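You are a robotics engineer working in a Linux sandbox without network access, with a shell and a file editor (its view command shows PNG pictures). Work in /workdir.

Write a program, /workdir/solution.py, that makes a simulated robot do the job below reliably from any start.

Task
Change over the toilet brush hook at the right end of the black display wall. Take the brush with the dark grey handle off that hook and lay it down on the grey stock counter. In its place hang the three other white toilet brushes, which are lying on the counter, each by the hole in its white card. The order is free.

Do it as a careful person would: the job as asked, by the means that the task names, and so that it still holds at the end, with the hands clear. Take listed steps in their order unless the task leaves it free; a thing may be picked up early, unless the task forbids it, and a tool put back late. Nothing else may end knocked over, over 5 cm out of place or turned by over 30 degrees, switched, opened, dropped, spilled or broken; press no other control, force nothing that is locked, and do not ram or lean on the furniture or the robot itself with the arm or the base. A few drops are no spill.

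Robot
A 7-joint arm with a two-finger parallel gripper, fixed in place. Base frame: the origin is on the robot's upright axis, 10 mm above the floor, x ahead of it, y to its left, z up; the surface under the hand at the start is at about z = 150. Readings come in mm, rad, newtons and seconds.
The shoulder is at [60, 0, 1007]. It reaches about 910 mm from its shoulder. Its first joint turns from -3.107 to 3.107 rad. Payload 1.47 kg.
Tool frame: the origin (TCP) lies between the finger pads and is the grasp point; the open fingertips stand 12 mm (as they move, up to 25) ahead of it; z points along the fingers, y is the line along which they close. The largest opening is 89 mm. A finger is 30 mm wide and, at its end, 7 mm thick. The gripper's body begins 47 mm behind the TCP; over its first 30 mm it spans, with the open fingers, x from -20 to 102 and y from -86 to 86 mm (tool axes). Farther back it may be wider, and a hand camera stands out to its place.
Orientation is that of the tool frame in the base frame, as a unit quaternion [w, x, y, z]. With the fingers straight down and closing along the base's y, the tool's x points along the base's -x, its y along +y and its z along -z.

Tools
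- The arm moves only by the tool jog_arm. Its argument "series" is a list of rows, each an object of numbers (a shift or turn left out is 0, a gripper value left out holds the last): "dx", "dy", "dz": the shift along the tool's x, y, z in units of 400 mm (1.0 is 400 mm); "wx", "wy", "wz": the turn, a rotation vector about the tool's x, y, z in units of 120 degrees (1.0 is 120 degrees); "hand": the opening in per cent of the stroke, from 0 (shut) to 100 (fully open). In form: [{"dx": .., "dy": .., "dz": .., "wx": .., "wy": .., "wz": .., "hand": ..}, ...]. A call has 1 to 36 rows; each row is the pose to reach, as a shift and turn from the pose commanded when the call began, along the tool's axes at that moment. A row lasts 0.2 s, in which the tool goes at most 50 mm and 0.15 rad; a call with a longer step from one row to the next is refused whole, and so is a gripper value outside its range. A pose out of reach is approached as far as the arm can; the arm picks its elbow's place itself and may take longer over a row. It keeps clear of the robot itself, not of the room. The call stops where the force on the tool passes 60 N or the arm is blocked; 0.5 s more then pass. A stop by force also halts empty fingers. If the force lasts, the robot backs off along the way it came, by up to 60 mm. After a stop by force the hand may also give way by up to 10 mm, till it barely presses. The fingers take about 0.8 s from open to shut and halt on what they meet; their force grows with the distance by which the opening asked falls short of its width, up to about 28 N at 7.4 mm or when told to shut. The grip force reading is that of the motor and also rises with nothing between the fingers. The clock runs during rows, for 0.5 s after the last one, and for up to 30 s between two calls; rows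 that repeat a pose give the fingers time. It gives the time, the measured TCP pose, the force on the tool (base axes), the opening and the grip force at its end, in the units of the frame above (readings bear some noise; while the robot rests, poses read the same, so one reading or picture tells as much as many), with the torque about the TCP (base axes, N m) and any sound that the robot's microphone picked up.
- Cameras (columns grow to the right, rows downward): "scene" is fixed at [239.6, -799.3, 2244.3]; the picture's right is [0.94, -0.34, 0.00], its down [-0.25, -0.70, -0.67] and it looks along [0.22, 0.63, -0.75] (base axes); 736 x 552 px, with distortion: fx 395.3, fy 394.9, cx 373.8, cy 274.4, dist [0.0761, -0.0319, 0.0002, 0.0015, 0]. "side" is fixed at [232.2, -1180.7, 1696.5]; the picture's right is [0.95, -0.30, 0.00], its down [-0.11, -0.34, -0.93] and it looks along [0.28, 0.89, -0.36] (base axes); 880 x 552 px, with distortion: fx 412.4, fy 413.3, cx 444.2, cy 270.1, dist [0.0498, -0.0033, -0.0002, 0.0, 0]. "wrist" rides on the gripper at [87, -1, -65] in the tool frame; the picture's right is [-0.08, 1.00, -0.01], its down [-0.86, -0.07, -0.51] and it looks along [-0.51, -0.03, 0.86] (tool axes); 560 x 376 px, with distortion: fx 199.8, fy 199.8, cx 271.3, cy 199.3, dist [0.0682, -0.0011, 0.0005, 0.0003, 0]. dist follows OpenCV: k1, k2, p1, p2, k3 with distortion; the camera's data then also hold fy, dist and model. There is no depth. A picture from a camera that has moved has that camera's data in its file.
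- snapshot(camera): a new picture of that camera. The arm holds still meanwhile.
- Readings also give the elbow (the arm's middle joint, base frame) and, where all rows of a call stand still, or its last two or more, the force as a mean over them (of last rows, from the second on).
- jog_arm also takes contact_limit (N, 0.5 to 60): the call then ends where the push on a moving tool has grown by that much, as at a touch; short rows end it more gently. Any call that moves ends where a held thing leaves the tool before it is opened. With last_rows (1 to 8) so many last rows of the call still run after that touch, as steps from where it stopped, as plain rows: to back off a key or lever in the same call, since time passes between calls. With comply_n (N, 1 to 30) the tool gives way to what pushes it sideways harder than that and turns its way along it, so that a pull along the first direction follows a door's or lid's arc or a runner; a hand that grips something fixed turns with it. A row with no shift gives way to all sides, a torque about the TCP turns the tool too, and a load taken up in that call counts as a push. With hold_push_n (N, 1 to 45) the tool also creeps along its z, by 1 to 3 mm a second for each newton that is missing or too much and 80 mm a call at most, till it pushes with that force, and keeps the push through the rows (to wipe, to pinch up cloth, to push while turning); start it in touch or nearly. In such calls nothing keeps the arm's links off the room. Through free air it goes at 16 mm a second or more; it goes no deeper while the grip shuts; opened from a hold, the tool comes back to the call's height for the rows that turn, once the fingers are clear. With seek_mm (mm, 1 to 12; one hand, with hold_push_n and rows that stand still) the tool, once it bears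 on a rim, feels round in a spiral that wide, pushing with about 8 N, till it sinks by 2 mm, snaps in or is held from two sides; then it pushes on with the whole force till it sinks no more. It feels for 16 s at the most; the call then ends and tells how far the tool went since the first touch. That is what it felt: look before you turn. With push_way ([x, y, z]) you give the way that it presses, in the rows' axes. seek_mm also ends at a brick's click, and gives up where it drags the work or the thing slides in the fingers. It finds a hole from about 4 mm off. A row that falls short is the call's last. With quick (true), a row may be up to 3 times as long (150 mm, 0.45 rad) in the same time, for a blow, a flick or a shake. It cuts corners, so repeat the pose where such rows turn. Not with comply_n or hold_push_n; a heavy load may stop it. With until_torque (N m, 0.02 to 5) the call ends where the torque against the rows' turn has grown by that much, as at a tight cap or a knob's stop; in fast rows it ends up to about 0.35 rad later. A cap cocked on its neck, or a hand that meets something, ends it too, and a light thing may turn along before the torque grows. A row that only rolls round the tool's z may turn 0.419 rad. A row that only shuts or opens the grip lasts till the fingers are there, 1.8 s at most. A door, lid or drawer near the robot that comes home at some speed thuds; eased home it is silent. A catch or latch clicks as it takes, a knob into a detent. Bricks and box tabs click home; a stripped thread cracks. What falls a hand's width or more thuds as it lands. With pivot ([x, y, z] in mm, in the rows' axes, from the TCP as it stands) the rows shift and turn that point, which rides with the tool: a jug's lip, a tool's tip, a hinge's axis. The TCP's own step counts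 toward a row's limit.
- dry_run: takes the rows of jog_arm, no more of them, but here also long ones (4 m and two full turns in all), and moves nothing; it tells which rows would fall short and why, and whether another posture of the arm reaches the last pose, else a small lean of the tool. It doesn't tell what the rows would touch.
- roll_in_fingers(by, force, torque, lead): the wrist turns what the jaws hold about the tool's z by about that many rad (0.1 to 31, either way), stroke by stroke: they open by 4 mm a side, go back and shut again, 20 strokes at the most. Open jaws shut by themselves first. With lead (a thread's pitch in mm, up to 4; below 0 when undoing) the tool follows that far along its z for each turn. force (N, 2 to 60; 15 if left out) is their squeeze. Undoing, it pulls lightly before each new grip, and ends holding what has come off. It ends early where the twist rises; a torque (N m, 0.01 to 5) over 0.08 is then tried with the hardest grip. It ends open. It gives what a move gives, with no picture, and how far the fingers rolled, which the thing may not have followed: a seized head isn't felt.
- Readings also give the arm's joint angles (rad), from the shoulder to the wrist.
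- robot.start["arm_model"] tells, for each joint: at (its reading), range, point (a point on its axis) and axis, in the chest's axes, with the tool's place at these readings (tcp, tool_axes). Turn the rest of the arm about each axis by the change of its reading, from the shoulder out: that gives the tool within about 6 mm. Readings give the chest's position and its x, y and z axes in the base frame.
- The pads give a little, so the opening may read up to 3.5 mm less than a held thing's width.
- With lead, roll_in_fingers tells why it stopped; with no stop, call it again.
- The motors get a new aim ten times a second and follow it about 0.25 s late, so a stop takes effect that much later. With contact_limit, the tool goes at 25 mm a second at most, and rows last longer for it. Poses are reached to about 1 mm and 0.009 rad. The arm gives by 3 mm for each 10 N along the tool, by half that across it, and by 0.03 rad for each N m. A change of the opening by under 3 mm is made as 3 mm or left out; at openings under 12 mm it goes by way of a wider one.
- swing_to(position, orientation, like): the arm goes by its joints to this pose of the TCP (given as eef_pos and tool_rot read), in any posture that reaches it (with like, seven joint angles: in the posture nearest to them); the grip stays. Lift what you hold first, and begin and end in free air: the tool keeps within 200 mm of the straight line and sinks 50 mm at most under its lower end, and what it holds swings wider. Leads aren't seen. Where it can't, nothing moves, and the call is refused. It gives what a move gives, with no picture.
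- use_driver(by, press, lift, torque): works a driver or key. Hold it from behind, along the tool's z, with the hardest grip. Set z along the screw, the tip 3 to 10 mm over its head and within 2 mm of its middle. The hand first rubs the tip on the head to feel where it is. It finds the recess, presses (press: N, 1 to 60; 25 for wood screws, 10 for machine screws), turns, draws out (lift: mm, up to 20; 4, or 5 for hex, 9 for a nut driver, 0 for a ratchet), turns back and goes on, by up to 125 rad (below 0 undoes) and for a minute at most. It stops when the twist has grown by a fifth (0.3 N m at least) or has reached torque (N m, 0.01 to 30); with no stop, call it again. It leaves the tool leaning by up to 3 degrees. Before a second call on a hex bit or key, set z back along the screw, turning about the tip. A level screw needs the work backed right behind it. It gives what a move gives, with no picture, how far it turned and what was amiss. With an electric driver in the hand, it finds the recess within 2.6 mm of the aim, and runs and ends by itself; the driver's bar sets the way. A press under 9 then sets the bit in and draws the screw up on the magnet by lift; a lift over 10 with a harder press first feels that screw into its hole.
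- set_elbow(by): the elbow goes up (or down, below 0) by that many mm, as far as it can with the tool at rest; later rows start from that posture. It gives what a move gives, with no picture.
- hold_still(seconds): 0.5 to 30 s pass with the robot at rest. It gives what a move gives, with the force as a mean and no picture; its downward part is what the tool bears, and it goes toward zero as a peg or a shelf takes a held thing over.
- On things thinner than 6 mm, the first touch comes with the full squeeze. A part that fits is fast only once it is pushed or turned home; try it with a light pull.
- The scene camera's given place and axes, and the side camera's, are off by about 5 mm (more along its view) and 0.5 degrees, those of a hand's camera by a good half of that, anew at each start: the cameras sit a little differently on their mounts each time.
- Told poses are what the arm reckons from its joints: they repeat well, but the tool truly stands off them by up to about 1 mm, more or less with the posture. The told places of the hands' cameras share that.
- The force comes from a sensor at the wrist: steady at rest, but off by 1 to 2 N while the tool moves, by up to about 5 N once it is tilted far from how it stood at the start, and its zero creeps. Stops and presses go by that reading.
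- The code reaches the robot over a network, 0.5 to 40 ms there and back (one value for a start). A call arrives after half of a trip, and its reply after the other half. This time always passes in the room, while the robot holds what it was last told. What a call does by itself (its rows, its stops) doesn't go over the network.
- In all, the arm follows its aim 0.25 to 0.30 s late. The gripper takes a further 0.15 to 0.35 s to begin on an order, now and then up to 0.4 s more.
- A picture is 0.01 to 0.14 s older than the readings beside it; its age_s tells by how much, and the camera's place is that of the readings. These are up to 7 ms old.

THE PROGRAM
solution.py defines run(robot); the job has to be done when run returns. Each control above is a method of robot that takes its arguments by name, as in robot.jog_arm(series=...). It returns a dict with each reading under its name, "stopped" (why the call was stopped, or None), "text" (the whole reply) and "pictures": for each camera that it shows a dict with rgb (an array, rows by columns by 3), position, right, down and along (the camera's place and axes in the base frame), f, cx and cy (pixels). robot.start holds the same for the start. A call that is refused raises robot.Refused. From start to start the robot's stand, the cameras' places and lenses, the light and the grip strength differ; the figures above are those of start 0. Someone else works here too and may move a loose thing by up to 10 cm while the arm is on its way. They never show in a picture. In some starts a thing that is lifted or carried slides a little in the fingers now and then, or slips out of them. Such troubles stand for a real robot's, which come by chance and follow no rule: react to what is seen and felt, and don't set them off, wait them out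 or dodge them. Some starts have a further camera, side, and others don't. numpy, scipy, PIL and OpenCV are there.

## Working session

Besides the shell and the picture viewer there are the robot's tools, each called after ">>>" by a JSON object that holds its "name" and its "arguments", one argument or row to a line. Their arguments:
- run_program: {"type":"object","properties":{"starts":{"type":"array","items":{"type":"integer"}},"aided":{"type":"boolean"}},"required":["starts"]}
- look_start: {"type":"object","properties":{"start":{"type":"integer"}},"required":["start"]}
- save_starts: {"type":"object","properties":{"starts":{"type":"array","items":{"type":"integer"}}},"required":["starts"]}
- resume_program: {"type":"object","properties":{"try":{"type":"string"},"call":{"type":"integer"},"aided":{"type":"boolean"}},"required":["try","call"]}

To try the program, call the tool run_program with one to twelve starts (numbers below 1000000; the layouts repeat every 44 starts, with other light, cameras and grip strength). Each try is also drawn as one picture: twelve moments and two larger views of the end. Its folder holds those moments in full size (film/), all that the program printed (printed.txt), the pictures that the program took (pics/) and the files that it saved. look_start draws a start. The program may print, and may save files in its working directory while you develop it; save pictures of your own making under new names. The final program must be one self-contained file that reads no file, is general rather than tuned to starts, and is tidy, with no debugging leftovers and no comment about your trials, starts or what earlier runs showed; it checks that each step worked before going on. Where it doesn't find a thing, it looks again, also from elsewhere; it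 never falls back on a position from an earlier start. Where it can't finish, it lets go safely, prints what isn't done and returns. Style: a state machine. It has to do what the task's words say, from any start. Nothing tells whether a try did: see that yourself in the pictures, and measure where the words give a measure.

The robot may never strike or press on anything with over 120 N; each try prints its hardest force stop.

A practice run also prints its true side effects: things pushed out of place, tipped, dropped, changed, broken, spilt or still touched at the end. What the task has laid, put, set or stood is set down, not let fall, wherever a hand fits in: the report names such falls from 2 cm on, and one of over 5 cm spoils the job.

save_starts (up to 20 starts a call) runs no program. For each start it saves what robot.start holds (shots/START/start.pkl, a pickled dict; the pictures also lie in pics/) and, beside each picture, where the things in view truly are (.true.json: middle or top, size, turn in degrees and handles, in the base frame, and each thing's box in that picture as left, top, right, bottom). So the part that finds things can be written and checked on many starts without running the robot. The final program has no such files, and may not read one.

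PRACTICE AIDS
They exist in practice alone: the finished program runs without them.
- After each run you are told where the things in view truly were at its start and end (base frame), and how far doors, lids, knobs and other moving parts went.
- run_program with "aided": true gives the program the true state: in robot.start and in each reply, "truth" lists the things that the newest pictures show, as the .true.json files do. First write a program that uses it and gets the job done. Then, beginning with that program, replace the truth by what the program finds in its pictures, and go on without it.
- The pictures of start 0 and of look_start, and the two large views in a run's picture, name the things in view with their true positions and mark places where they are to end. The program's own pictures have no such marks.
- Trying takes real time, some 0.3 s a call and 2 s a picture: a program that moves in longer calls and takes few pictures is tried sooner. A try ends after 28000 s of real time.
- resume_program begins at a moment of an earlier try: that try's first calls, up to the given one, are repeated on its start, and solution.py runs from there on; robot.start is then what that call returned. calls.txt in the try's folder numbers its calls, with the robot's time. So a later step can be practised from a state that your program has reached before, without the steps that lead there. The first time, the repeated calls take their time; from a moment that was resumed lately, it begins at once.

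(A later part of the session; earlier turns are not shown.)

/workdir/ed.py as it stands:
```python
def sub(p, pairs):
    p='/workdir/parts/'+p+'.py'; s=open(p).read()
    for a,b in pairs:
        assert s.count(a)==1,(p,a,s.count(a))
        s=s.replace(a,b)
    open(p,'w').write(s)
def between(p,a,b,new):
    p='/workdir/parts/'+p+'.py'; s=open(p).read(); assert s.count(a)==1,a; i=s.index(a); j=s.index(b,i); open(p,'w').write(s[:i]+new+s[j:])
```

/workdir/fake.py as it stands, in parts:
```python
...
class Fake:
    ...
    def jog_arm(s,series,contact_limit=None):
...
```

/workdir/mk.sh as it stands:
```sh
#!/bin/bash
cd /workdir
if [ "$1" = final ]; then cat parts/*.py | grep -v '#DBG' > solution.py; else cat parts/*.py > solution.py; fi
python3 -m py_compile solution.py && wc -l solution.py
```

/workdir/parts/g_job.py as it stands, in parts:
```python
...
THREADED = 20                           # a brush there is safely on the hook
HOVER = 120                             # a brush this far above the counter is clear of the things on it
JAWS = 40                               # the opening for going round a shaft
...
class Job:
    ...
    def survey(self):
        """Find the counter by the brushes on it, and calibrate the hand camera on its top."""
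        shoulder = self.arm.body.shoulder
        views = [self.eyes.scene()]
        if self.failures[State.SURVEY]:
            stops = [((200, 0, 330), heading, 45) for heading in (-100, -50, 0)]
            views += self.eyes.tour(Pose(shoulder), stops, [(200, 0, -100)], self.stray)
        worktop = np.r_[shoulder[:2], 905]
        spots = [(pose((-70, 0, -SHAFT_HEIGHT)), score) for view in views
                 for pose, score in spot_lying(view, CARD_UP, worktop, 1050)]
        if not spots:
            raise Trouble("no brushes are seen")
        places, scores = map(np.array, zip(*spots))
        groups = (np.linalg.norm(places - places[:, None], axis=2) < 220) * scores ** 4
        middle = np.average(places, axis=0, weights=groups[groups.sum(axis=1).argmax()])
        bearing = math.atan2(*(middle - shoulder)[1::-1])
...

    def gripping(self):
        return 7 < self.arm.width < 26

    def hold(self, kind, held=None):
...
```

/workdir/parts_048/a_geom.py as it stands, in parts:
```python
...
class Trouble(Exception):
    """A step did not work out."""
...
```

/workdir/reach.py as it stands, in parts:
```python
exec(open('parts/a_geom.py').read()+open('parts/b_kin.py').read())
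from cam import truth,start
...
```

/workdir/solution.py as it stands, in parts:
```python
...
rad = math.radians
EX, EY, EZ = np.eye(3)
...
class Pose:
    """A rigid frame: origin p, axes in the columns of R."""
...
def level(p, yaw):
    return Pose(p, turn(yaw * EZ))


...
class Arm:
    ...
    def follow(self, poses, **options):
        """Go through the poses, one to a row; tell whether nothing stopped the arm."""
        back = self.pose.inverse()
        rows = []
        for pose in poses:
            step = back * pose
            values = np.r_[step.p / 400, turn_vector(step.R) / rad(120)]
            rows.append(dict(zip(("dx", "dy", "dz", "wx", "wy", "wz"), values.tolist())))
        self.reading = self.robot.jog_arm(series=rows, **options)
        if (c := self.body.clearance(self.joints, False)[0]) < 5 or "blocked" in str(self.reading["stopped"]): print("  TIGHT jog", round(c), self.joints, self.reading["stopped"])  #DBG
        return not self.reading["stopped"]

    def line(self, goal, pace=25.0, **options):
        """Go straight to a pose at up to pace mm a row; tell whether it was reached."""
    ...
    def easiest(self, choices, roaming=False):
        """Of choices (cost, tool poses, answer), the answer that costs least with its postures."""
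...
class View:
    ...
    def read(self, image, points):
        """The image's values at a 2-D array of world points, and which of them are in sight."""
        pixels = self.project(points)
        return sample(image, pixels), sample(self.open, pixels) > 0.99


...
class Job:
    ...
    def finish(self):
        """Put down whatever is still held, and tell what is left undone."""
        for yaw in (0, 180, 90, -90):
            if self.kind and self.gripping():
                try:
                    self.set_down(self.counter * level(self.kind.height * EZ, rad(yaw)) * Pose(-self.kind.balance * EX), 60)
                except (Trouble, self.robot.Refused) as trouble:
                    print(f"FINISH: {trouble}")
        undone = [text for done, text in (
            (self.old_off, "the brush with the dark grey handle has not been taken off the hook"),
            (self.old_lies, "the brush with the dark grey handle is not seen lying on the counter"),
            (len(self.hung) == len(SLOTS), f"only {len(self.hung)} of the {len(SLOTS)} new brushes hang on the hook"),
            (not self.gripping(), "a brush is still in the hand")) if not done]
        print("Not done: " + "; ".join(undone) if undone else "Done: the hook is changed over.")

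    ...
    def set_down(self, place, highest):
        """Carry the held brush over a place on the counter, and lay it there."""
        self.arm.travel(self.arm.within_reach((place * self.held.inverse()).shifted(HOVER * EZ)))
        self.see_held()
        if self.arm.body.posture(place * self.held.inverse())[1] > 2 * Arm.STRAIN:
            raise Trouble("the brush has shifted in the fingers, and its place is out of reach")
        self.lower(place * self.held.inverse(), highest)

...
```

```bash
cd /workdir && python3 - <<'E'
from ed import *
sub('g_job',[
('''                try:
                    self.set_down(self.counter * level(self.kind.height * EZ, rad(yaw)) * Pose(-self.kind.balance * EX), 60)
''','''                middle = self.counter * level(self.kind.height * EZ, rad(yaw))
                try:
                    self.set_down(middle * Pose(-self.kind.balance * EX), 60)
'''),
])
E
./mk.sh final; awk 'length>120{print FNR": "length}' solution.py; python3 - <<'E'
import ast,re,collections
s=open('/workdir/solution.py').read(); t=ast.parse(s)
loads=collections.Counter([n.id for n in ast.walk(t) if isinstance(n,ast.Name) and isinstance(n.ctx,ast.Load)]+[n.attr for n in ast.walk(t) if isinstance(n,ast.Attribute) and isinstance(n.ctx,ast.Load)])
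for n in ast.walk(t):
    if isinstance(n,(ast.FunctionDef,ast.ClassDef)) and not loads[n.name] and not n.name.startswith('__'): print('def',n.name)
    if isinstance(n,ast.Attribute) and isinstance(n.ctx,ast.Store) and not loads[n.attr]: print('attr',n.attr)
    if isinstance(n,ast.Name) and isinstance(n.ctx,ast.Store) and not loads[n.id] and n.id!='_': print('name',n.id)
    if isinstance(n,ast.FunctionDef):
        L={m.id for m in ast.walk(n) if isinstance(m,ast.Name) and isinstance(m.ctx,ast.Load)}
        for v in {m.id for m in ast.walk(n) if isinstance(m,ast.Name) and isinstance(m.ctx,ast.Store)}|{a.arg for a in n.args.args}:
            if v not in L and v not in('_','self'): print('local',n.name,v)
E
grep -n "print\|open(\|pickle\|imwrite\|truth\|DBG" solution.py; grep -n "^# ---" solution.py; tail -50 solution.py; sed -n '/def hang/,/def check_hook/p' solution.py
```

```text
1449 solution.py
local spot_hanging layer
name layer
name layer
927:                print(f"{self.state.name}: {trouble}")
1170:                    print(f"FINISH: {trouble}")
1176:        print("Not done: " + "; ".join(undone) if undone else "Done: the hook is changed over.")
20:# ---------------------------------------------------------------- geometry
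79:# ---------------------------------------------------------------- the robot's body
204:# ---------------------------------------------------------------- moving
345:# ---------------------------------------------------------------- pictures
485:# ---------------------------------------------------------------- fitting outlines to pictures
566:# ---------------------------------------------------------------- the things, and finding them
751:# ---------------------------------------------------------------- looking around
800:# ---------------------------------------------------------------- the job
            discs = spots[:, None, :2] + turned(kind.discs * (1, 1, 0))[:, :2]
            gaps = (sample(room, (discs + half) / cell) - kind.discs[:, 2]).min(axis=1)
            stretch = np.max([self.arm.body.stretch(self.counter * turned * grip, spots @ self.counter.R.T)
                              for grip in grips], axis=0)
            costs = cost + (np.maximum(0, 25 - gaps) / 8) ** 2 + (np.maximum(0, stretch - 590) / 30) ** 2
            costs[(gaps < -10) | (stretch > 643)] = math.inf
            if costs.min() < math.inf:
                place = self.counter * turned.shifted(spots[costs.argmin()])
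                choices.append((costs.min(), [place * grip for grip in grips], place))
        place = self.arm.easiest(choices)
        return place


def along(pose):
    """A brush's pose, and the same a little either way along its shaft."""
    return [pose * Pose(x * EX) for x in (0, -15, 15)]


def guess_lying(views, kind, counter):
    """Rough poses of brushes on the counter, the likeliest first."""
    spots = [spot for view in views for spot in spot_lying(view, kind, counter.p, 560)]
    return [pose for pose, _ in sorted(spots, key=lambda spot: -spot[1])]


def find_lying(views, counter, spread):
    """The new brushes that lie on the counter, each as (kind, pose)."""
    found = []
    for guess in guess_lying(views, CARD_UP, counter)[:16]:
        if any(np.all(np.abs(pose.inverse()(guess.p)) < (120, 20, 40)) for _, pose in found):
            continue
        kind = CARD_DOWN if handle_shows(views, guess) else CARD_UP
        pose, share = kind.fit(views, along(guess), spread)
        if share > SURE:
            found.append((kind, pose))
    return found


def handle_shows(views, pose):
    """Whether a lying brush has its coloured handle on top of its card."""
    card = pose([[(x, y, 5) for x in range(70, 125, 5)] for y in range(-20, 21, 2)])
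    ratios = []
    for view in views:
        pale, seen = view.read(view.pale, card)
        if seen.all():
            ratios.append(pale.mean(axis=1).min() / (pale.mean(axis=1).max() + 1))
    return bool(ratios) and np.median(ratios) < 0.6


def run(robot):
    Job(robot).run()
    def hang(self):
        """Thread the held brush's hole over the hook's tip, slide it to its place and let it go."""
        arm, kind = self.arm, self.kind
        self.counter_views = []
        attitude = self.attitude_for(kind, self.held.inverse(), Arm.STRAIN + 1.5)[0]
        if attitude is None:
            raise Trouble("the hook is out of reach with this grasp")
        front = self.on_hook(kind, IN_FRONT, attitude) * self.held.inverse()
        joints = arm.body.posture(front)[0]
        arm.travel(self.aside(front, joints), like=joints)
        self.see_held()
        slot = max(set(SLOTS) - set(self.hung))
        try:
            offsets = ((0, 0, 0), (0, 0, 0), (0, 0, -3), (0, 0, 3), (0, 3, 0), (0, -3, 0))
            if not any(self.thread(attitude, self.hook.R @ offset) for offset in offsets):
                raise Trouble("the hole does not go over the hook")
            self.seat(slot, attitude)
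        except Trouble:
            if self.gripping():
                self.hook_measured = False
                self.draw(IN_FRONT)
                arm.line(self.aside(arm.pose, arm.joints))
                raise
        self.hung[slot] = kind
        self.failures.clear()
        away = self.hook.R @ (min(-45, IN_FRONT - self.depth()), 0, 35)
        self.let_go(JAWS)
        arm.line(arm.pose.shifted(away), 10)
        guesses = [self.on_hook(kind, slot, (0, rad(swing), 0)) for swing in (0, -4, 4)]
        pose, share = kind.fit([self.eyes.hand()], guesses, HUNG)
        hole = self.hook.inverse()(pose(kind.hole))
        if share < LIKELY or np.linalg.norm(hole[1:]) > 12 or len(self.hung) == len(SLOTS):
            return State.CHECK_HOOK
        return self.next_step()

    def check_hook(self):
```

```bash
cd /workdir && python3 - <<'E'
from ed import *
import re
s=open('parts/a_geom.py').read()
if not s.startswith('"""'):
    open('parts/a_geom.py','w').write('''"""Change over the toilet brush hook: the old brush goes onto the counter, the three new ones onto the hook.

The job is a state machine (class Job):

    SURVEY -> FIND_OLD -> UNHOOK -> LAY_DOWN -> MEASURE_HOOK
           -> 3 x (PICK -> HANG) -> CHECK_HOOK -> CHECK_COUNTER -> FINISH

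A new brush that lies the wrong way round for hanging goes PICK -> LAY_DOWN first. A step that fails
raises Trouble; whatever is held is then laid down, and the step is taken up again with new pictures.
"""

'''+s)
sub('c_arm',[
('''        self.reading = self.robot.jog_arm(series=rows, **options)
''','''        try:
            self.reading = self.robot.jog_arm(series=rows, **options)
        except self.robot.Refused as refusal:
            raise Trouble(f"a move was refused: {refusal}") from refusal
'''),
])
s=open('parts/g_job.py').read()
s,n=re.subn(r'        place = self.arm.easiest\(choices\)\n.*#DBG\n        return place\n','        return self.arm.easiest(choices)\n',s); assert n==1
open('parts/g_job.py','w').write(s)
sub('g_job',[
('worktop = np.r_[shoulder[:2], 905]','worktop = np.r_[shoulder[:2], WORKTOP]'),
('''HOVER = 120 ''','''WORKTOP = 905                           # roughly a counter's height; SURVEY measures it
HOVER = 120 '''),
('''        except Trouble:
            if self.gripping():
                self.hook_measured = False''','''        except Trouble:
            # A brush that has left the fingers may hang on the hook; the pictures below tell.
            if self.gripping():
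                self.hook_measured = False'''),
('''    def gripping(self):
''','''    def gripping(self):
        """Whether the jaws rest on a shaft, across its wide or its narrow side."""
'''),
])
E
./mk.sh; ./fk.sh 6 37 | grep "^#" | cut -c1-200; ./mk.sh final; awk 'length>120{print FNR": "length}' solution.py; rm -rf parts_050; cp -r parts parts_050; cp solution.py sol_050.py
```

```text
1513 solution.py
1465 solution.py
```

>>> {"name": "run_program", "arguments": {
  "starts": [316,317,319,320,322,323,324,325,326,328,329,330]
}}

```text
start 316: the program ran to its end; ended at 636 s after 476 calls; force stops 0; side effects: none; picture: runs/050_start316/film.png
truly, at the start (base frame, mm): rim brush middle [483.0, 368.0, 1462.0], turned -87.0 degrees; orange-handled curved toilet brush middle [523.0, -338.0, 929.0], turned 93.0 degrees; brush hook top [591.0, 391.0, 1665.0], turned -87.0 degrees; orange-handled curved toilet brush middle [579.0, -164.0, 927.0], turned 93.0 degrees; brown-handled curved toilet brush middle [457.0, -250.0, 927.0], turned -86.0 degrees
truly, at the end (base frame, mm): rim brush middle [563.0, -533.0, 931.0], turned -88.0 degrees; orange-handled curved toilet brush middle [486.0, 382.0, 1446.0], turned -87.0 degrees; brush hook top [591.0, 391.0, 1665.0], turned -87.0 degrees; orange-handled curved toilet brush middle [583.0, 394.0, 1446.0], turned 94.0 degrees; brown-handled curved toilet brush middle [536.0, 390.0, 1446.0], turned 94.0 degrees; light switch rocker middle [856.0, -343.0, 1248.0], turned to 7.0 degrees (shut -7.0, open 7.0)
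truly, parts that move: top stock counter drawer slides from 0 (shut) to 475 (open) mm: 0 at the start, 0 to 0 on the way, 0 at the end; light switch rocker turns from -7 (shut) to 7 (open) degrees: 7 at the start, 7 to 7 on the way, 7 at the end; second stock counter drawer slides from 0 (shut) to 475 (open) mm: 0 at the start, 0 to 0 on the way, 0 at the end; brush ticket holder turns from 0 (shut) to 80 (open) degrees: 11.9 at the start, 11.9 to 11.9 on the way, 11.9 at the end; squeegee ticket holder turns from 0 (shut) to 120 (open) degrees: 0 at the start, 0 to 0 on the way, 0 at the end; second squeegee ticket holder turns from 0 (shut) to 120 (open) degrees: 0 at the start, 0 to 0 on the way, 0 at the end
Done: the hook is changed over.

start 317: the program ran to its end; ended at 675 s after 517 calls; force stops 0; side effects: none; picture: runs/050_start317/film.png
truly, at the start (base frame, mm): rim brush middle [523.0, -151.0, 1448.0], turned -138.0 degrees; orange-handled curved toilet brush middle [-2.0, -625.0, 915.0], turned 42.0 degrees; brush hook top [609.0, -220.0, 1651.0], turned -138.0 degrees; orange-handled curved toilet brush middle [169.0, -559.0, 913.0], turned 42.0 degrees; brown-handled curved toilet brush middle [26.0, -519.0, 913.0], turned -138.0 degrees
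truly, at the end (base frame, mm): rim brush middle [-116.0, -749.0, 917.0], turned -138.0 degrees; orange-handled curved toilet brush middle [536.0, -144.0, 1432.0], turned -137.0 degrees; brush hook top [609.0, -220.0, 1651.0], turned -138.0 degrees; orange-handled curved toilet brush middle [606.0, -213.0, 1432.0], turned 42.0 degrees; brown-handled curved toilet brush middle [575.0, -179.0, 1432.0], turned 43.0 degrees; light switch rocker middle [204.0, -888.0, 1235.0], turned to 7.0 degrees (shut -7.0, open 7.0)
truly, parts that move: light switch rocker turns from -7 (shut) to 7 (open) degrees: 7 at the start, 7 to 7 on the way, 7 at the end; top stock counter drawer slides from 0 (shut) to 475 (open) mm: 0 at the start, 0 to 0 on the way, 0 at the end; brush ticket holder turns from 0 (shut) to 80 (open) degrees: 0 at the start, 0 to 0 on the way, 0 at the end; squeegee ticket holder turns from 0 (shut) to 120 (open) degrees: 0 at the start, 0 to 0 on the way, 0 at the end; second squeegee ticket holder turns from 0 (shut) to 120 (open) degrees: 0 at the start, 0 to 0 on the way, 0 at the end; mop ticket holder turns from 0 (shut) to 120 (open) degrees: 0 at the start, 0 to 0 on the way, 0 at the end; second stock counter drawer slides from 0 (shut) to 475 (open) mm: 0 at the start, 0 to 0 on the way, 0 at the end
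Done: the hook is changed over.

start 319: the program ran to its end; ended at 633 s after 488 calls; force stops 0; side effects: none; picture: runs/050_start319/film.png
truly, at the start (base frame, mm): rim brush middle [493.0, 170.0, 1460.0], turned -95.0 degrees; stock counter worktop top [421.0, -941.0, 914.0], turned -95.0 degrees; orange-handled curved toilet brush middle [423.0, -534.0, 926.0], turned 85.0 degrees; brush hook top [603.0, 177.0, 1663.0], turned -95.0 degrees; orange-handled curved toilet brush middle [505.0, -370.0, 925.0], turned 85.0 degrees; brown-handled curved toilet brush middle [372.0, -436.0, 925.0], turned -95.0 degrees
truly, at the end (base frame, mm): rim brush middle [435.0, -666.0, 928.0], turned -96.0 degrees; stock counter worktop top [421.0, -941.0, 914.0], turned -95.0 degrees; orange-handled curved toilet brush middle [495.0, 184.0, 1444.0], turned -96.0 degrees; brush hook top [603.0, 177.0, 1663.0], turned -95.0 degrees; orange-handled curved toilet brush middle [593.0, 180.0, 1444.0], turned 85.0 degrees; brown-handled curved toilet brush middle [548.0, 184.0, 1444.0], turned 83.0 degrees; light switch rocker middle [752.0, -590.0, 1246.0], turned to 7.0 degrees (shut -7.0, open 7.0)
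truly, parts that move: light switch rocker turns from -7 (shut) to 7 (open) degrees: 7 at the start, 7 to 7 on the way, 7 at the end; top stock counter drawer slides from 0 (shut) to 475 (open) mm: 0 at the start, 0 to 0 on the way, 0 at the end; brush ticket holder turns from 0 (shut) to 80 (open) degrees: 9 at the start, 9 to 9 on the way, 9 at the end; squeegee ticket holder turns from 0 (shut) to 120 (open) degrees: 0 at the start, 0 to 0 on the way, 0 at the end; second squeegee ticket holder turns from 0 (shut) to 120 (open) degrees: 0 at the start, 0 to 0 on the way, 0 at the end; mop ticket holder turns from 0 (shut) to 120 (open) degrees: 0 at the start, 0 to 0 on the way, 0 at the end; second stock counter drawer slides from 0 (shut) to 475 (open) mm: 0 at the start, 0 to 0 on the way, 0 at the end
Done: the hook is changed over.

start 320: the program ran to its end; ended at 617 s after 485 calls; force stops 0; side effects: none; picture: runs/050_start320/film.png
truly, at the start (base frame, mm): rim brush middle [573.0, -183.0, 1453.0], turned -140.0 degrees; orange-handled curved toilet brush middle [28.0, -632.0, 920.0], turned 40.0 degrees; brush hook top [656.0, -256.0, 1657.0], turned -140.0 degrees; orange-handled curved toilet brush middle [202.0, -574.0, 919.0], turned 40.0 degrees; brown-handled curved toilet brush middle [60.0, -527.0, 918.0], turned -140.0 degrees
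truly, at the end (base frame, mm): rim brush middle [-63.0, -751.0, 922.0], turned -135.0 degrees; orange-handled curved toilet brush middle [585.0, -175.0, 1438.0], turned -140.0 degrees; brush hook top [656.0, -256.0, 1657.0], turned -140.0 degrees; orange-handled curved toilet brush middle [652.0, -246.0, 1438.0], turned 40.0 degrees; brown-handled curved toilet brush middle [621.0, -211.0, 1438.0], turned 34.0 degrees; light switch rocker middle [221.0, -905.0, 1240.0], turned to 7.0 degrees (shut -7.0, open 7.0)
truly, parts that move: top stock counter drawer slides from 0 (shut) to 475 (open) mm: 0 at the start, 0 to 0 on the way, 0 at the end; light switch rocker turns from -7 (shut) to 7 (open) degrees: 7 at the start, 7 to 7 on the way, 7 at the end; brush ticket holder turns from 0 (shut) to 80 (open) degrees: 0 at the start, 0 to 0 on the way, 0 at the end; squeegee ticket holder turns from 0 (shut) to 120 (open) degrees: 0 at the start, 0 to 0 on the way, 0 at the end; second squeegee ticket holder turns from 0 (shut) to 120 (open) degrees: 0 at the start, 0 to 0 on the way, 0 at the end; second stock counter drawer slides from 0 (shut) to 475 (open) mm: 0 at the start, 0 to 0 on the way, 0 at the end; mop ticket holder turns from 0 (shut) to 120 (open) degrees: 0 at the start, 0 to 0 on the way, 0 at the end
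Done: the hook is changed over.

start 322: the program ran to its end; ended at 633 s after 498 calls; force stops 0; side effects: none; picture: runs/050_start322/film.png
truly, at the start (base frame, mm): rim brush middle [520.0, -133.0, 1452.0], turned -132.0 degrees; orange-handled curved toilet brush middle [48.0, -659.0, 919.0], turned 48.0 degrees; brush hook top [612.0, -192.0, 1655.0], turned -132.0 degrees; orange-handled curved toilet brush middle [211.0, -575.0, 917.0], turned 48.0 degrees; brown-handled curved toilet brush middle [64.0, -550.0, 917.0], turned -131.0 degrees
truly, at the end (base frame, mm): rim brush middle [-21.0, -808.0, 921.0], turned -142.0 degrees; orange-handled curved toilet brush middle [531.0, -124.0, 1436.0], turned -132.0 degrees; brush hook top [612.0, -192.0, 1655.0], turned -132.0 degrees; orange-handled curved toilet brush middle [609.0, -186.0, 1436.0], turned 48.0 degrees; brown-handled curved toilet brush middle [573.0, -154.0, 1436.0], turned 49.0 degrees; light switch rocker middle [280.0, -899.0, 1239.0], turned to 7.0 degrees (shut -7.0, open 7.0)
truly, parts that move: light switch rocker turns from -7 (shut) to 7 (open) degrees: 7 at the start, 7 to 7 on the way, 7 at the end; top stock counter drawer slides from 0 (shut) to 475 (open) mm: 0 at the start, 0 to 0 on the way, 0 at the end; brush ticket holder turns from 0 (shut) to 80 (open) degrees: 7.2 at the start, 7.2 to 7.2 on the way, 7.2 at the end; squeegee ticket holder turns from 0 (shut) to 120 (open) degrees: 0 at the start, 0 to 0 on the way, 0 at the end; second squeegee ticket holder turns from 0 (shut) to 120 (open) degrees: 0 at the start, 0 to 0 on the way, 0 at the end; second stock counter drawer slides from 0 (shut) to 475 (open) mm: 0 at the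 start, 0 to 0 on the way, 0 at the end
Done: the hook is changed over.

start 323: the program ran to its end; ended at 651 s after 510 calls; force stops 0; side effects: none; picture: runs/050_start323/film.png
truly, at the start (base frame, mm): rim brush middle [535.0, -67.0, 1462.0], turned -128.0 degrees; orange-handled curved toilet brush middle [96.0, -620.0, 929.0], turned 52.0 degrees; brush hook top [631.0, -121.0, 1665.0], turned -128.0 degrees; orange-handled curved toilet brush middle [253.0, -527.0, 928.0], turned 52.0 degrees; brown-handled curved toilet brush middle [105.0, -511.0, 927.0], turned -128.0 degrees
truly, at the end (base frame, mm): rim brush middle [22.0, -738.0, 931.0], turned -123.0 degrees; orange-handled curved toilet brush middle [584.0, -87.0, 1446.0], turned -129.0 degrees; brush hook top [631.0, -121.0, 1665.0], turned -128.0 degrees; orange-handled curved toilet brush middle [626.0, -113.0, 1446.0], turned 52.0 degrees; brown-handled curved toilet brush middle [552.0, -55.0, 1447.0], turned 52.0 degrees; light switch rocker middle [341.0, -846.0, 1249.0], turned to 7.0 degrees (shut -7.0, open 7.0)
truly, parts that move: top stock counter drawer slides from 0 (shut) to 475 (open) mm: 0 at the start, 0 to 0 on the way, 0 at the end; light switch rocker turns from -7 (shut) to 7 (open) degrees: 7 at the start, 7 to 7 on the way, 7 at the end; brush ticket holder turns from 0 (shut) to 80 (open) degrees: 0 at the start, 0 to 0 on the way, 0 at the end; squeegee ticket holder turns from 0 (shut) to 120 (open) degrees: 0 at the start, 0 to 0 on the way, 0 at the end; second squeegee ticket holder turns from 0 (shut) to 120 (open) degrees: 0 at the start, 0 to 0 on the way, 0 at the end; second stock counter drawer slides from 0 (shut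) to 475 (open) mm: 0 at the start, 0 to 0 on the way, 0 at the end
Done: the hook is changed over.

start 324: the program ran to its end; ended at 681 s after 512 calls; force stops 0; side effects: none; picture: runs/050_start324/film.png
truly, at the start (base frame, mm): rim brush middle [603.0, 167.0, 1448.0], turned -95.0 degrees; orange-handled curved toilet brush middle [533.0, -537.0, 915.0], turned 85.0 degrees; brush hook top [713.0, 173.0, 1651.0], turned -95.0 degrees; orange-handled curved toilet brush middle [615.0, -373.0, 914.0], turned 85.0 degrees; brown-handled curved toilet brush middle [482.0, -440.0, 913.0], turned -95.0 degrees
truly, at the end (base frame, mm): rim brush middle [512.0, -652.0, 917.0], turned -92.0 degrees; orange-handled curved toilet brush middle [604.0, 181.0, 1433.0], turned -96.0 degrees; brush hook top [713.0, 173.0, 1651.0], turned -95.0 degrees; orange-handled curved toilet brush middle [704.0, 177.0, 1433.0], turned 85.0 degrees; brown-handled curved toilet brush middle [657.0, 181.0, 1432.0], turned 85.0 degrees; light switch rocker middle [862.0, -594.0, 1235.0], turned to 7.0 degrees (shut -7.0, open 7.0)
truly, parts that move: light switch rocker turns from -7 (shut) to 7 (open) degrees: 7 at the start, 7 to 7 on the way, 7 at the end; top stock counter drawer slides from 0 (shut) to 475 (open) mm: 0 at the start, 0 to 0 on the way, 0 at the end; brush ticket holder turns from 0 (shut) to 80 (open) degrees: 0 at the start, 0 to 0 on the way, 0 at the end; squeegee ticket holder turns from 0 (shut) to 120 (open) degrees: 0 at the start, 0 to 0 on the way, 0 at the end; second squeegee ticket holder turns from 0 (shut) to 120 (open) degrees: 0 at the start, 0 to 0 on the way, 0 at the end; second stock counter drawer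 slides from 0 (shut) to 475 (open) mm: 0 at the start, 0 to 0 on the way, 0 at the end
Done: the hook is changed over.

start 325: the program ran to its end; ended at 652 s after 501 calls; force stops 0; side effects: none; picture: runs/050_start325/film.png
truly, at the start (base frame, mm): rim brush middle [518.0, -116.0, 1452.0], turned -134.0 degrees; orange-handled curved toilet brush middle [26.0, -624.0, 918.0], turned 46.0 degrees; brush hook top [608.0, -179.0, 1655.0], turned -134.0 degrees; orange-handled curved toilet brush middle [193.0, -547.0, 917.0], turned 46.0 degrees; brown-handled curved toilet brush middle [46.0, -516.0, 916.0], turned -134.0 degrees
truly, at the end (base frame, mm): rim brush middle [-69.0, -757.0, 920.0], turned -134.0 degrees; orange-handled curved toilet brush middle [564.0, -142.0, 1436.0], turned -134.0 degrees; brush hook top [608.0, -179.0, 1655.0], turned -134.0 degrees; orange-handled curved toilet brush middle [604.0, -171.0, 1436.0], turned 46.0 degrees; brown-handled curved toilet brush middle [525.0, -96.0, 1436.0], turned 46.0 degrees; light switch rocker middle [249.0, -873.0, 1238.0], turned to 7.0 degrees (shut -7.0, open 7.0)
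truly, parts that move: light switch rocker turns from -7 (shut) to 7 (open) degrees: 7 at the start, 7 to 7 on the way, 7 at the end; top stock counter drawer slides from 0 (shut) to 475 (open) mm: 0 at the start, 0 to 0 on the way, 0 at the end; brush ticket holder turns from 0 (shut) to 80 (open) degrees: 8.7 at the start, 8.7 to 8.7 on the way, 8.7 at the end; squeegee ticket holder turns from 0 (shut) to 120 (open) degrees: 0 at the start, 0 to 0 on the way, 0 at the end; second squeegee ticket holder turns from 0 (shut) to 120 (open) degrees: 0 at the start, 0 to 0 on the way, 0 at the end; second stock counter drawer slides from 0 (shut) to 475 (open) mm: 0 at the start, 0 to 0 on the way, 0 at the end; third stock counter drawer slides from 0 (shut) to 475 (open) mm: 0 at the start, 0 to 0 on the way, 0 at the end
Done: the hook is changed over.

start 326: the program ran to its end; ended at 628 s after 473 calls; force stops 0; side effects: none; picture: runs/050_start326/film.png
truly, at the start (base frame, mm): rim brush middle [609.0, -134.0, 1449.0], turned -132.0 degrees; orange-handled curved toilet brush middle [101.0, -642.0, 916.0], turned 48.0 degrees; brush hook top [701.0, -194.0, 1652.0], turned -132.0 degrees; orange-handled curved toilet brush middle [298.0, -575.0, 914.0], turned 48.0 degrees; brown-handled curved toilet brush middle [174.0, -587.0, 914.0], turned -132.0 degrees
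truly, at the end (base frame, mm): rim brush middle [42.0, -801.0, 918.0], turned -137.0 degrees; orange-handled curved toilet brush middle [621.0, -126.0, 1433.0], turned -132.0 degrees; brush hook top [701.0, -194.0, 1652.0], turned -132.0 degrees; orange-handled curved toilet brush middle [696.0, -186.0, 1433.0], turned 48.0 degrees; brown-handled curved toilet brush middle [662.0, -155.0, 1433.0], turned 48.0 degrees; light switch rocker middle [365.0, -899.0, 1236.0], turned to 7.0 degrees (shut -7.0, open 7.0)
truly, parts that move: light switch rocker turns from -7 (shut) to 7 (open) degrees: 7 at the start, 7 to 7 on the way, 7 at the end; top stock counter drawer slides from 0 (shut) to 475 (open) mm: 0 at the start, 0 to 0 on the way, 0 at the end; brush ticket holder turns from 0 (shut) to 80 (open) degrees: 0 at the start, 0 to 0 on the way, 0 at the end; squeegee ticket holder turns from 0 (shut) to 120 (open) degrees: 0 at the start, 0 to 0 on the way, 0 at the end; second squeegee ticket holder turns from 0 (shut) to 120 (open) degrees: 0 at the start, 0 to 0 on the way, 0 at the end; mop ticket holder turns from 0 (shut) to 120 (open) degrees: 0 at the start, 0 to 0 on the way, 0 at the end; second stock counter drawer slides from 0 (shut) to 475 (open) mm: 0 at the start, 0 to 0 on the way, 0 at the end; third stock counter drawer slides from 0 (shut) to 475 (open) mm: 0 at the start, 0 to 0 on the way, 0 at the end
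Done: the hook is changed over.

start 328: the program ran to its end; ended at 650 s after 495 calls; force stops 0; side effects: none; picture: runs/050_start328/film.png
truly, at the start (base frame, mm): rim brush middle [508.0, 312.0, 1454.0], turned -88.0 degrees; orange-handled curved toilet brush middle [491.0, -406.0, 921.0], turned 92.0 degrees; brush hook top [617.0, 332.0, 1657.0], turned -88.0 degrees; orange-handled curved toilet brush middle [587.0, -222.0, 919.0], turned 92.0 degrees; brown-handled curved toilet brush middle [506.0, -316.0, 919.0], turned -88.0 degrees
truly, at the end (base frame, mm): rim brush middle [552.0, -562.0, 923.0], turned -89.0 degrees; orange-handled curved toilet brush middle [512.0, 326.0, 1438.0], turned -88.0 degrees; brush hook top [617.0, 332.0, 1657.0], turned -88.0 degrees; orange-handled curved toilet brush middle [608.0, 334.0, 1438.0], turned 91.0 degrees; brown-handled curved toilet brush middle [563.0, 333.0, 1438.0], turned 92.0 degrees; light switch rocker middle [859.0, -411.0, 1241.0], turned to 7.0 degrees (shut -7.0, open 7.0)
truly, parts that move: top stock counter drawer slides from 0 (shut) to 475 (open) mm: 0 at the start, 0 to 0 on the way, 0 at the end; light switch rocker turns from -7 (shut) to 7 (open) degrees: 7 at the start, 7 to 7 on the way, 7 at the end; brush ticket holder turns from 0 (shut) to 80 (open) degrees: 0 at the start, 0 to 0 on the way, 0 at the end; second stock counter drawer slides from 0 (shut) to 475 (open) mm: 0 at the start, 0 to 0 on the way, 0 at the end; third stock counter drawer slides from 0 (shut) to 475 (open) mm: 0 at the start, 0 to 0 on the way, 0 at the end
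FIND_OLD: the brush with the dark grey handle is not seen
Done: the hook is changed over.

start 329: the program ran to its end; ended at 629 s after 466 calls; force stops 0; side effects: none; picture: runs/050_start329/film.png
truly, at the start (base frame, mm): rim brush middle [418.0, 220.0, 1463.0], turned -93.0 degrees; stock counter worktop top [389.0, -894.0, 917.0], turned -93.0 degrees; orange-handled curved toilet brush middle [376.0, -487.0, 930.0], turned 87.0 degrees; brush hook top [527.0, 230.0, 1667.0], turned -93.0 degrees; orange-handled curved toilet brush middle [451.0, -320.0, 929.0], turned 87.0 degrees; brown-handled curved toilet brush middle [321.0, -392.0, 928.0], turned -93.0 degrees
truly, at the end (base frame, mm): rim brush middle [417.0, -601.0, 932.0], turned -89.0 degrees; stock counter worktop top [389.0, -894.0, 917.0], turned -93.0 degrees; orange-handled curved toilet brush middle [417.0, 233.0, 1448.0], turned -93.0 degrees; brush hook top [527.0, 230.0, 1667.0], turned -93.0 degrees; orange-handled curved toilet brush middle [517.0, 232.0, 1448.0], turned 85.0 degrees; brown-handled curved toilet brush middle [470.0, 235.0, 1448.0], turned 87.0 degrees; light switch rocker middle [707.0, -530.0, 1250.0], turned to 7.0 degrees (shut -7.0, open 7.0)
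truly, parts that move: light switch rocker turns from -7 (shut) to 7 (open) degrees: 7 at the start, 7 to 7 on the way, 7 at the end; top stock counter drawer slides from 0 (shut) to 475 (open) mm: 0 at the start, 0 to 0 on the way, 0 at the end; second stock counter drawer slides from 0 (shut) to 475 (open) mm: 0 at the start, 0 to 0 on the way, 0 at the end; brush ticket holder turns from 0 (shut) to 80 (open) degrees: 0 at the start, 0 to 0 on the way, 0 at the end; squeegee ticket holder turns from 0 (shut) to 120 (open) degrees: 0 at the start, 0 to 0 on the way, 0 at the end; second squeegee ticket holder turns from 0 (shut) to 120 (open) degrees: 0 at the start, 0 to 0 on the way, 0 at the end
Done: the hook is changed over.

start 330: the program ran to its end; ended at 647 s after 488 calls; force stops 0; side effects: none; picture: runs/050_start330/film.png
truly, at the start (base frame, mm): rim brush middle [591.0, -140.0, 1464.0], turned -128.0 degrees; orange-handled curved toilet brush middle [148.0, -691.0, 931.0], turned 52.0 degrees; brush hook top [687.0, -194.0, 1667.0], turned -128.0 degrees; orange-handled curved toilet brush middle [307.0, -598.0, 929.0], turned 51.0 degrees; brown-handled curved toilet brush middle [158.0, -581.0, 929.0], turned -128.0 degrees
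truly, at the end (base frame, mm): rim brush middle [52.0, -819.0, 933.0], turned -139.0 degrees; orange-handled curved toilet brush middle [591.0, -122.0, 1448.0], turned -128.0 degrees; brush hook top [687.0, -194.0, 1667.0], turned -128.0 degrees; orange-handled curved toilet brush middle [682.0, -187.0, 1448.0], turned 52.0 degrees; brown-handled curved toilet brush middle [644.0, -157.0, 1448.0], turned 52.0 degrees; light switch rocker middle [393.0, -918.0, 1251.0], turned to 7.0 degrees (shut -7.0, open 7.0)
truly, parts that move: light switch rocker turns from -7 (shut) to 7 (open) degrees: 7 at the start, 7 to 7 on the way, 7 at the end; brush ticket holder turns from 0 (shut) to 80 (open) degrees: 0 at the start, 0 to 0 on the way, 0 at the end; squeegee ticket holder turns from 0 (shut) to 120 (open) degrees: 0 at the start, 0 to 0 on the way, 0 at the end; second squeegee ticket holder turns from 0 (shut) to 120 (open) degrees: 0 at the start, 0 to 0 on the way, 0 at the end; mop ticket holder turns from 0 (shut) to 120 (open) degrees: 0 at the start, 0 to 0 on the way, 0 at the end
Done: the hook is changed over.
```

```bash
cd /workdir && tail -5 /tmp/f1; ls runs/050_start328/pics | head -30 | tr '\n' ' '; cat runs/050_start328/pics/007_wrist.json | head -c 700; python3 - <<'E'
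import cv2,numpy as np,glob
f=sorted(glob.glob('/workdir/runs/050_start328/pics/*wrist.png'))
print([x[-13:] for x in f[:14]])
ims=[cv2.imread(x) for x in f[6:12]]
cv2.imwrite('/workdir/v/m2.png',np.vstack([np.hstack(ims[:3]),np.hstack(ims[3:])]))
E
```

```text
                 ~~~~~~~~~~~~~~~~~^^
  File "/workdir/parts/g_job.py", line 214, in survey
    for pose, score in spot_lying(view, CARD_UP, worktop, 1050)]
                       ~~~~~~~~~~^^^^^^^^^^^^^^^^^^^^^^^^^^^^^^
TypeError: go.<locals>.<lambda>() takes 3 positional arguments but 4 were given
000_scene.json 000_scene.png 000_side.json 000_side.png 000_wrist.json 000_wrist.png 001_scene.json 001_scene.png 012_wrist.json 012_wrist.png 016_wrist.json 016_wrist.png 019_wrist.json 019_wrist.png 028_wrist.json 028_wrist.png 035_wrist.json 035_wrist.png 047_wrist.json 047_wrist.png 056_wrist.json 056_wrist.png 066_wrist.json 066_wrist.png 073_wrist.json 073_wrist.png 082_wrist.json 082_wrist.png 090_wrist.json 090_wrist.png ['000_wrist.png', '012_wrist.png', '016_wrist.png', '019_wrist.png', '028_wrist.png', '035_wrist.png', '047_wrist.png', '056_wrist.png', '066_wrist.png', '073_wrist.png', '082_wrist.png', '090_wrist.png', '100_wrist.png', '105_wrist.png']cat: runs/050_start328/pics/007_wrist.json: No such file or directory
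```

View /workdir/v/m2.png

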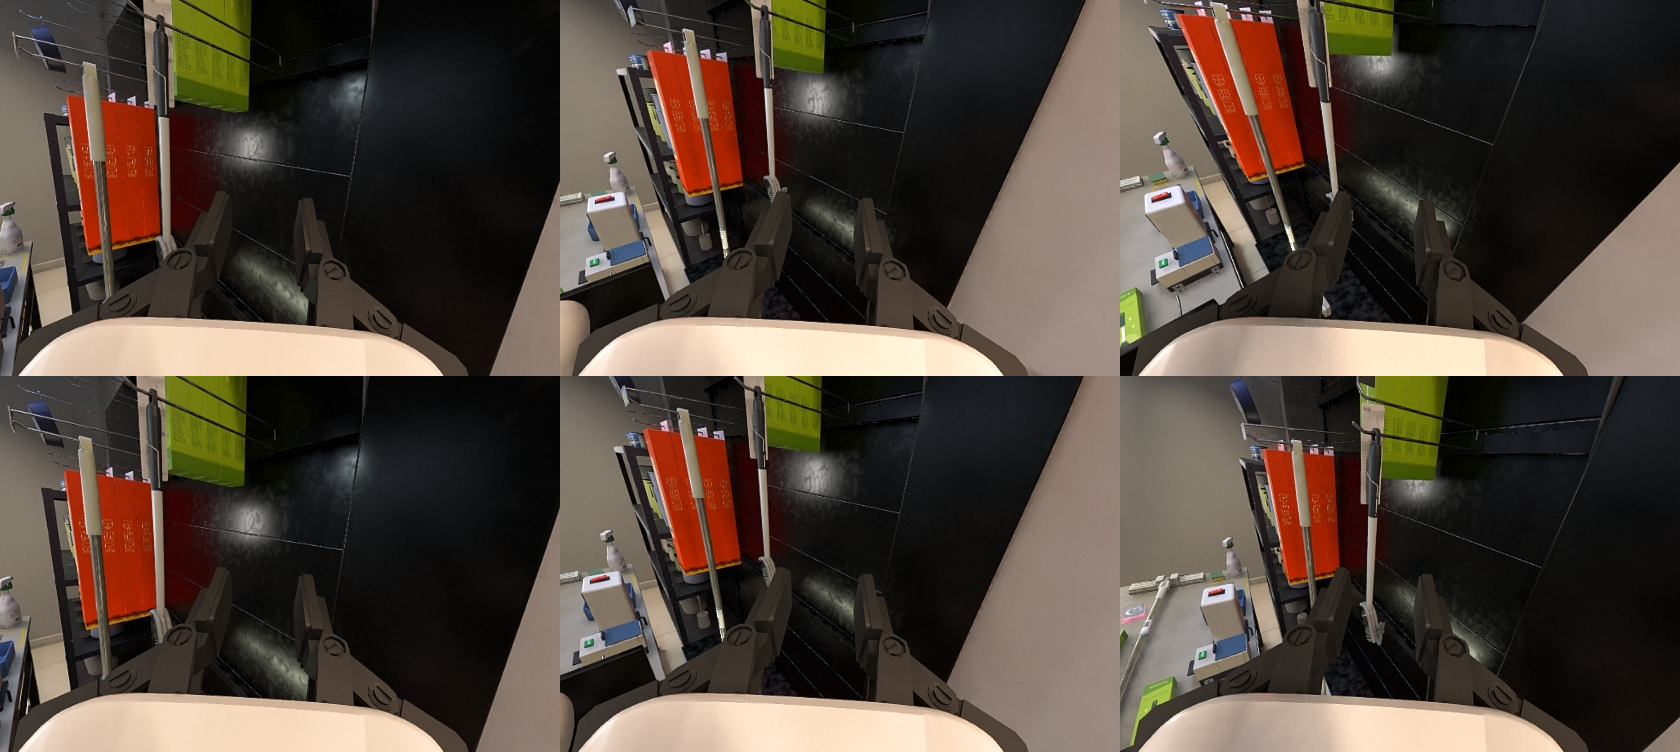

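```bash
cd /workdir && cmp solution.py sol_050.py && wc -l solution.py && grep -n "DBG\|imwrite\|open(" solution.py; grep -n "def spot_hanging" -A60 solution.py | head -120
```

```text
1465 solution.py
695:def spot_hanging(views, frame, low, high):
696-    """Places in a box where an upright white shaft ends under a dark handle, as all views agree."""
697-    cell = 4.0
698-    xs, ys, zs = (np.arange(a, b, step) for a, b, step in zip(low, high, (2 * cell, cell, cell)))
699-    wall = ys[:, None, None] * EY + zs[None, :, None] * EZ
700-    images = [np.log(view.pale + 20) for view in views]
701-    score = np.ones((len(xs), len(ys), len(zs)), np.float32)
702-    for layer, x in zip(score, xs):
703-        for view, image in zip(views, images):
704-            pale, seen = view.read(image, frame(wall + x * EX))
705-            strip = strip_means(pale, cell)
706-            contrasts = [strip(z, z + 40, 0, 4) - np.maximum(strip(z, z + 40, 28, 8), strip(z, z + 40, -28, 8))
707-                         for z in (-44, -84)]
708-            contrasts += [strip(-24, -4, 0, 4) - strip(4, z, 0, 4) for z in (24, 80)]
709-            layer *= seen * np.maximum(0, np.min(contrasts, axis=0))
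710-    score **= 1 / len(views)
711-    return [(frame((xs[i], ys[j], zs[k])), float(score[i, j, k])) for i, j, k in peaks_of(score, 15, 0.25)]
712-
713-
714-def fit_hook(views, guess, shifts, spread):
715-    """The pose of the hook's bend from its grey wire before coloured goods, and the tip's support."""
716-    radii = (WIRE_RADIUS, WIRE_RADIUS)
717-    tip, bar = rod(0.1 * TIP, 0.95 * TIP, radii, 1), rod((3, 0, 0), (90, 0, 0), radii, 2)
718-    sights = [(view, view.pale - 1.5 * view.rgb.max(axis=2), np.r_[tip, bar]) for view in views]
719-    fits = [fit_outline(sights, guess * Pose(shift * EX), spread, (8, 4, 2, 2), 2.5) for shift in shifts]
720-    return max(((pose, support(np.array(hits)[:, :len(tip)])) for pose, hits in fits), key=lambda fit: fit[1])
721-
722-
723-def room_heading(views):
724-    """The direction of the room's level edges, to within a quarter turn."""
725-    trials = np.radians(np.arange(0, 90, 0.05))
726-    votes = np.zeros(len(trials))
727-    for view in views:
728-        lines = cv2.createLineSegmentDetector().detect(np.uint8(16 * np.sqrt(view.grey.clip(0, 254))))[0][:, 0]
729-        lengths = np.linalg.norm(lines[:, :2] - lines[:, 2:], axis=1)
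730-        normals = unit(np.cross(view.rays(lines[:, :2]), view.rays(lines[:, 2:])))
731-        useful = (lengths > 20) & (np.abs(normals[:, 2]) > 0.1) & (np.abs(normals[:, 2]) < 0.95)
732-        useful &= sample(view.open, (lines[None, :, :2] + lines[None, :, 2:]) / 2)[0] > 0.5
733-        headings = np.arctan2(normals[useful, 1], normals[useful, 0])
734-        votes += np.exp((np.cos(4 * (headings - trials[:, None])) - 1) / (4 * rad(1)) ** 2) @ lengths[useful]
735-    return float(trials[votes.argmax()])
736-
737-
738-def bare_counter(views, plan):
739-    """Where the counter's top is bare, and where its grain, alike in several views, proves that."""
740-    fines, sights = zip(*(grain(view, plan) for view in views))
741-    tones = [blur(np.log(view.read(view.rgb, plan)[0] + 10), 1.8) for view in views]
742-    evens = [seen & (ndimage.maximum_filter(np.hypot(*np.gradient(tone.min(axis=2))), 5) < 0.035)
743-             for tone, seen in zip(tones, sights)]
744-    pairs = list(itertools.combinations([fine * even for fine, even in zip(fines, evens)], 2))
745-    alike = blur(sum(a * b for a, b in pairs), 5) / (blur(sum(np.abs(a * b) for a, b in pairs), 5) + 0.1)
746-    grained = ndimage.binary_opening((sum(evens) > 1) & (alike > 0.45), iterations=10)
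747-    if not grained.any():
748-        raise Trouble("the counter's top is not seen")
749-    votes = sum(even & (np.abs(tone - np.median(tone[grained & even], axis=0)).max(axis=2) < 0.25)
750-                for tone, even in zip(tones, evens) if (grained & even).any())
751-    bare = (votes > 0) & (grained | (2 * votes >= sum(sights)))
752-    holes, _ = ndimage.label(~bare)
753-    return bare | (np.bincount(holes.ravel())[holes] < 150), grained
754-
755-
```

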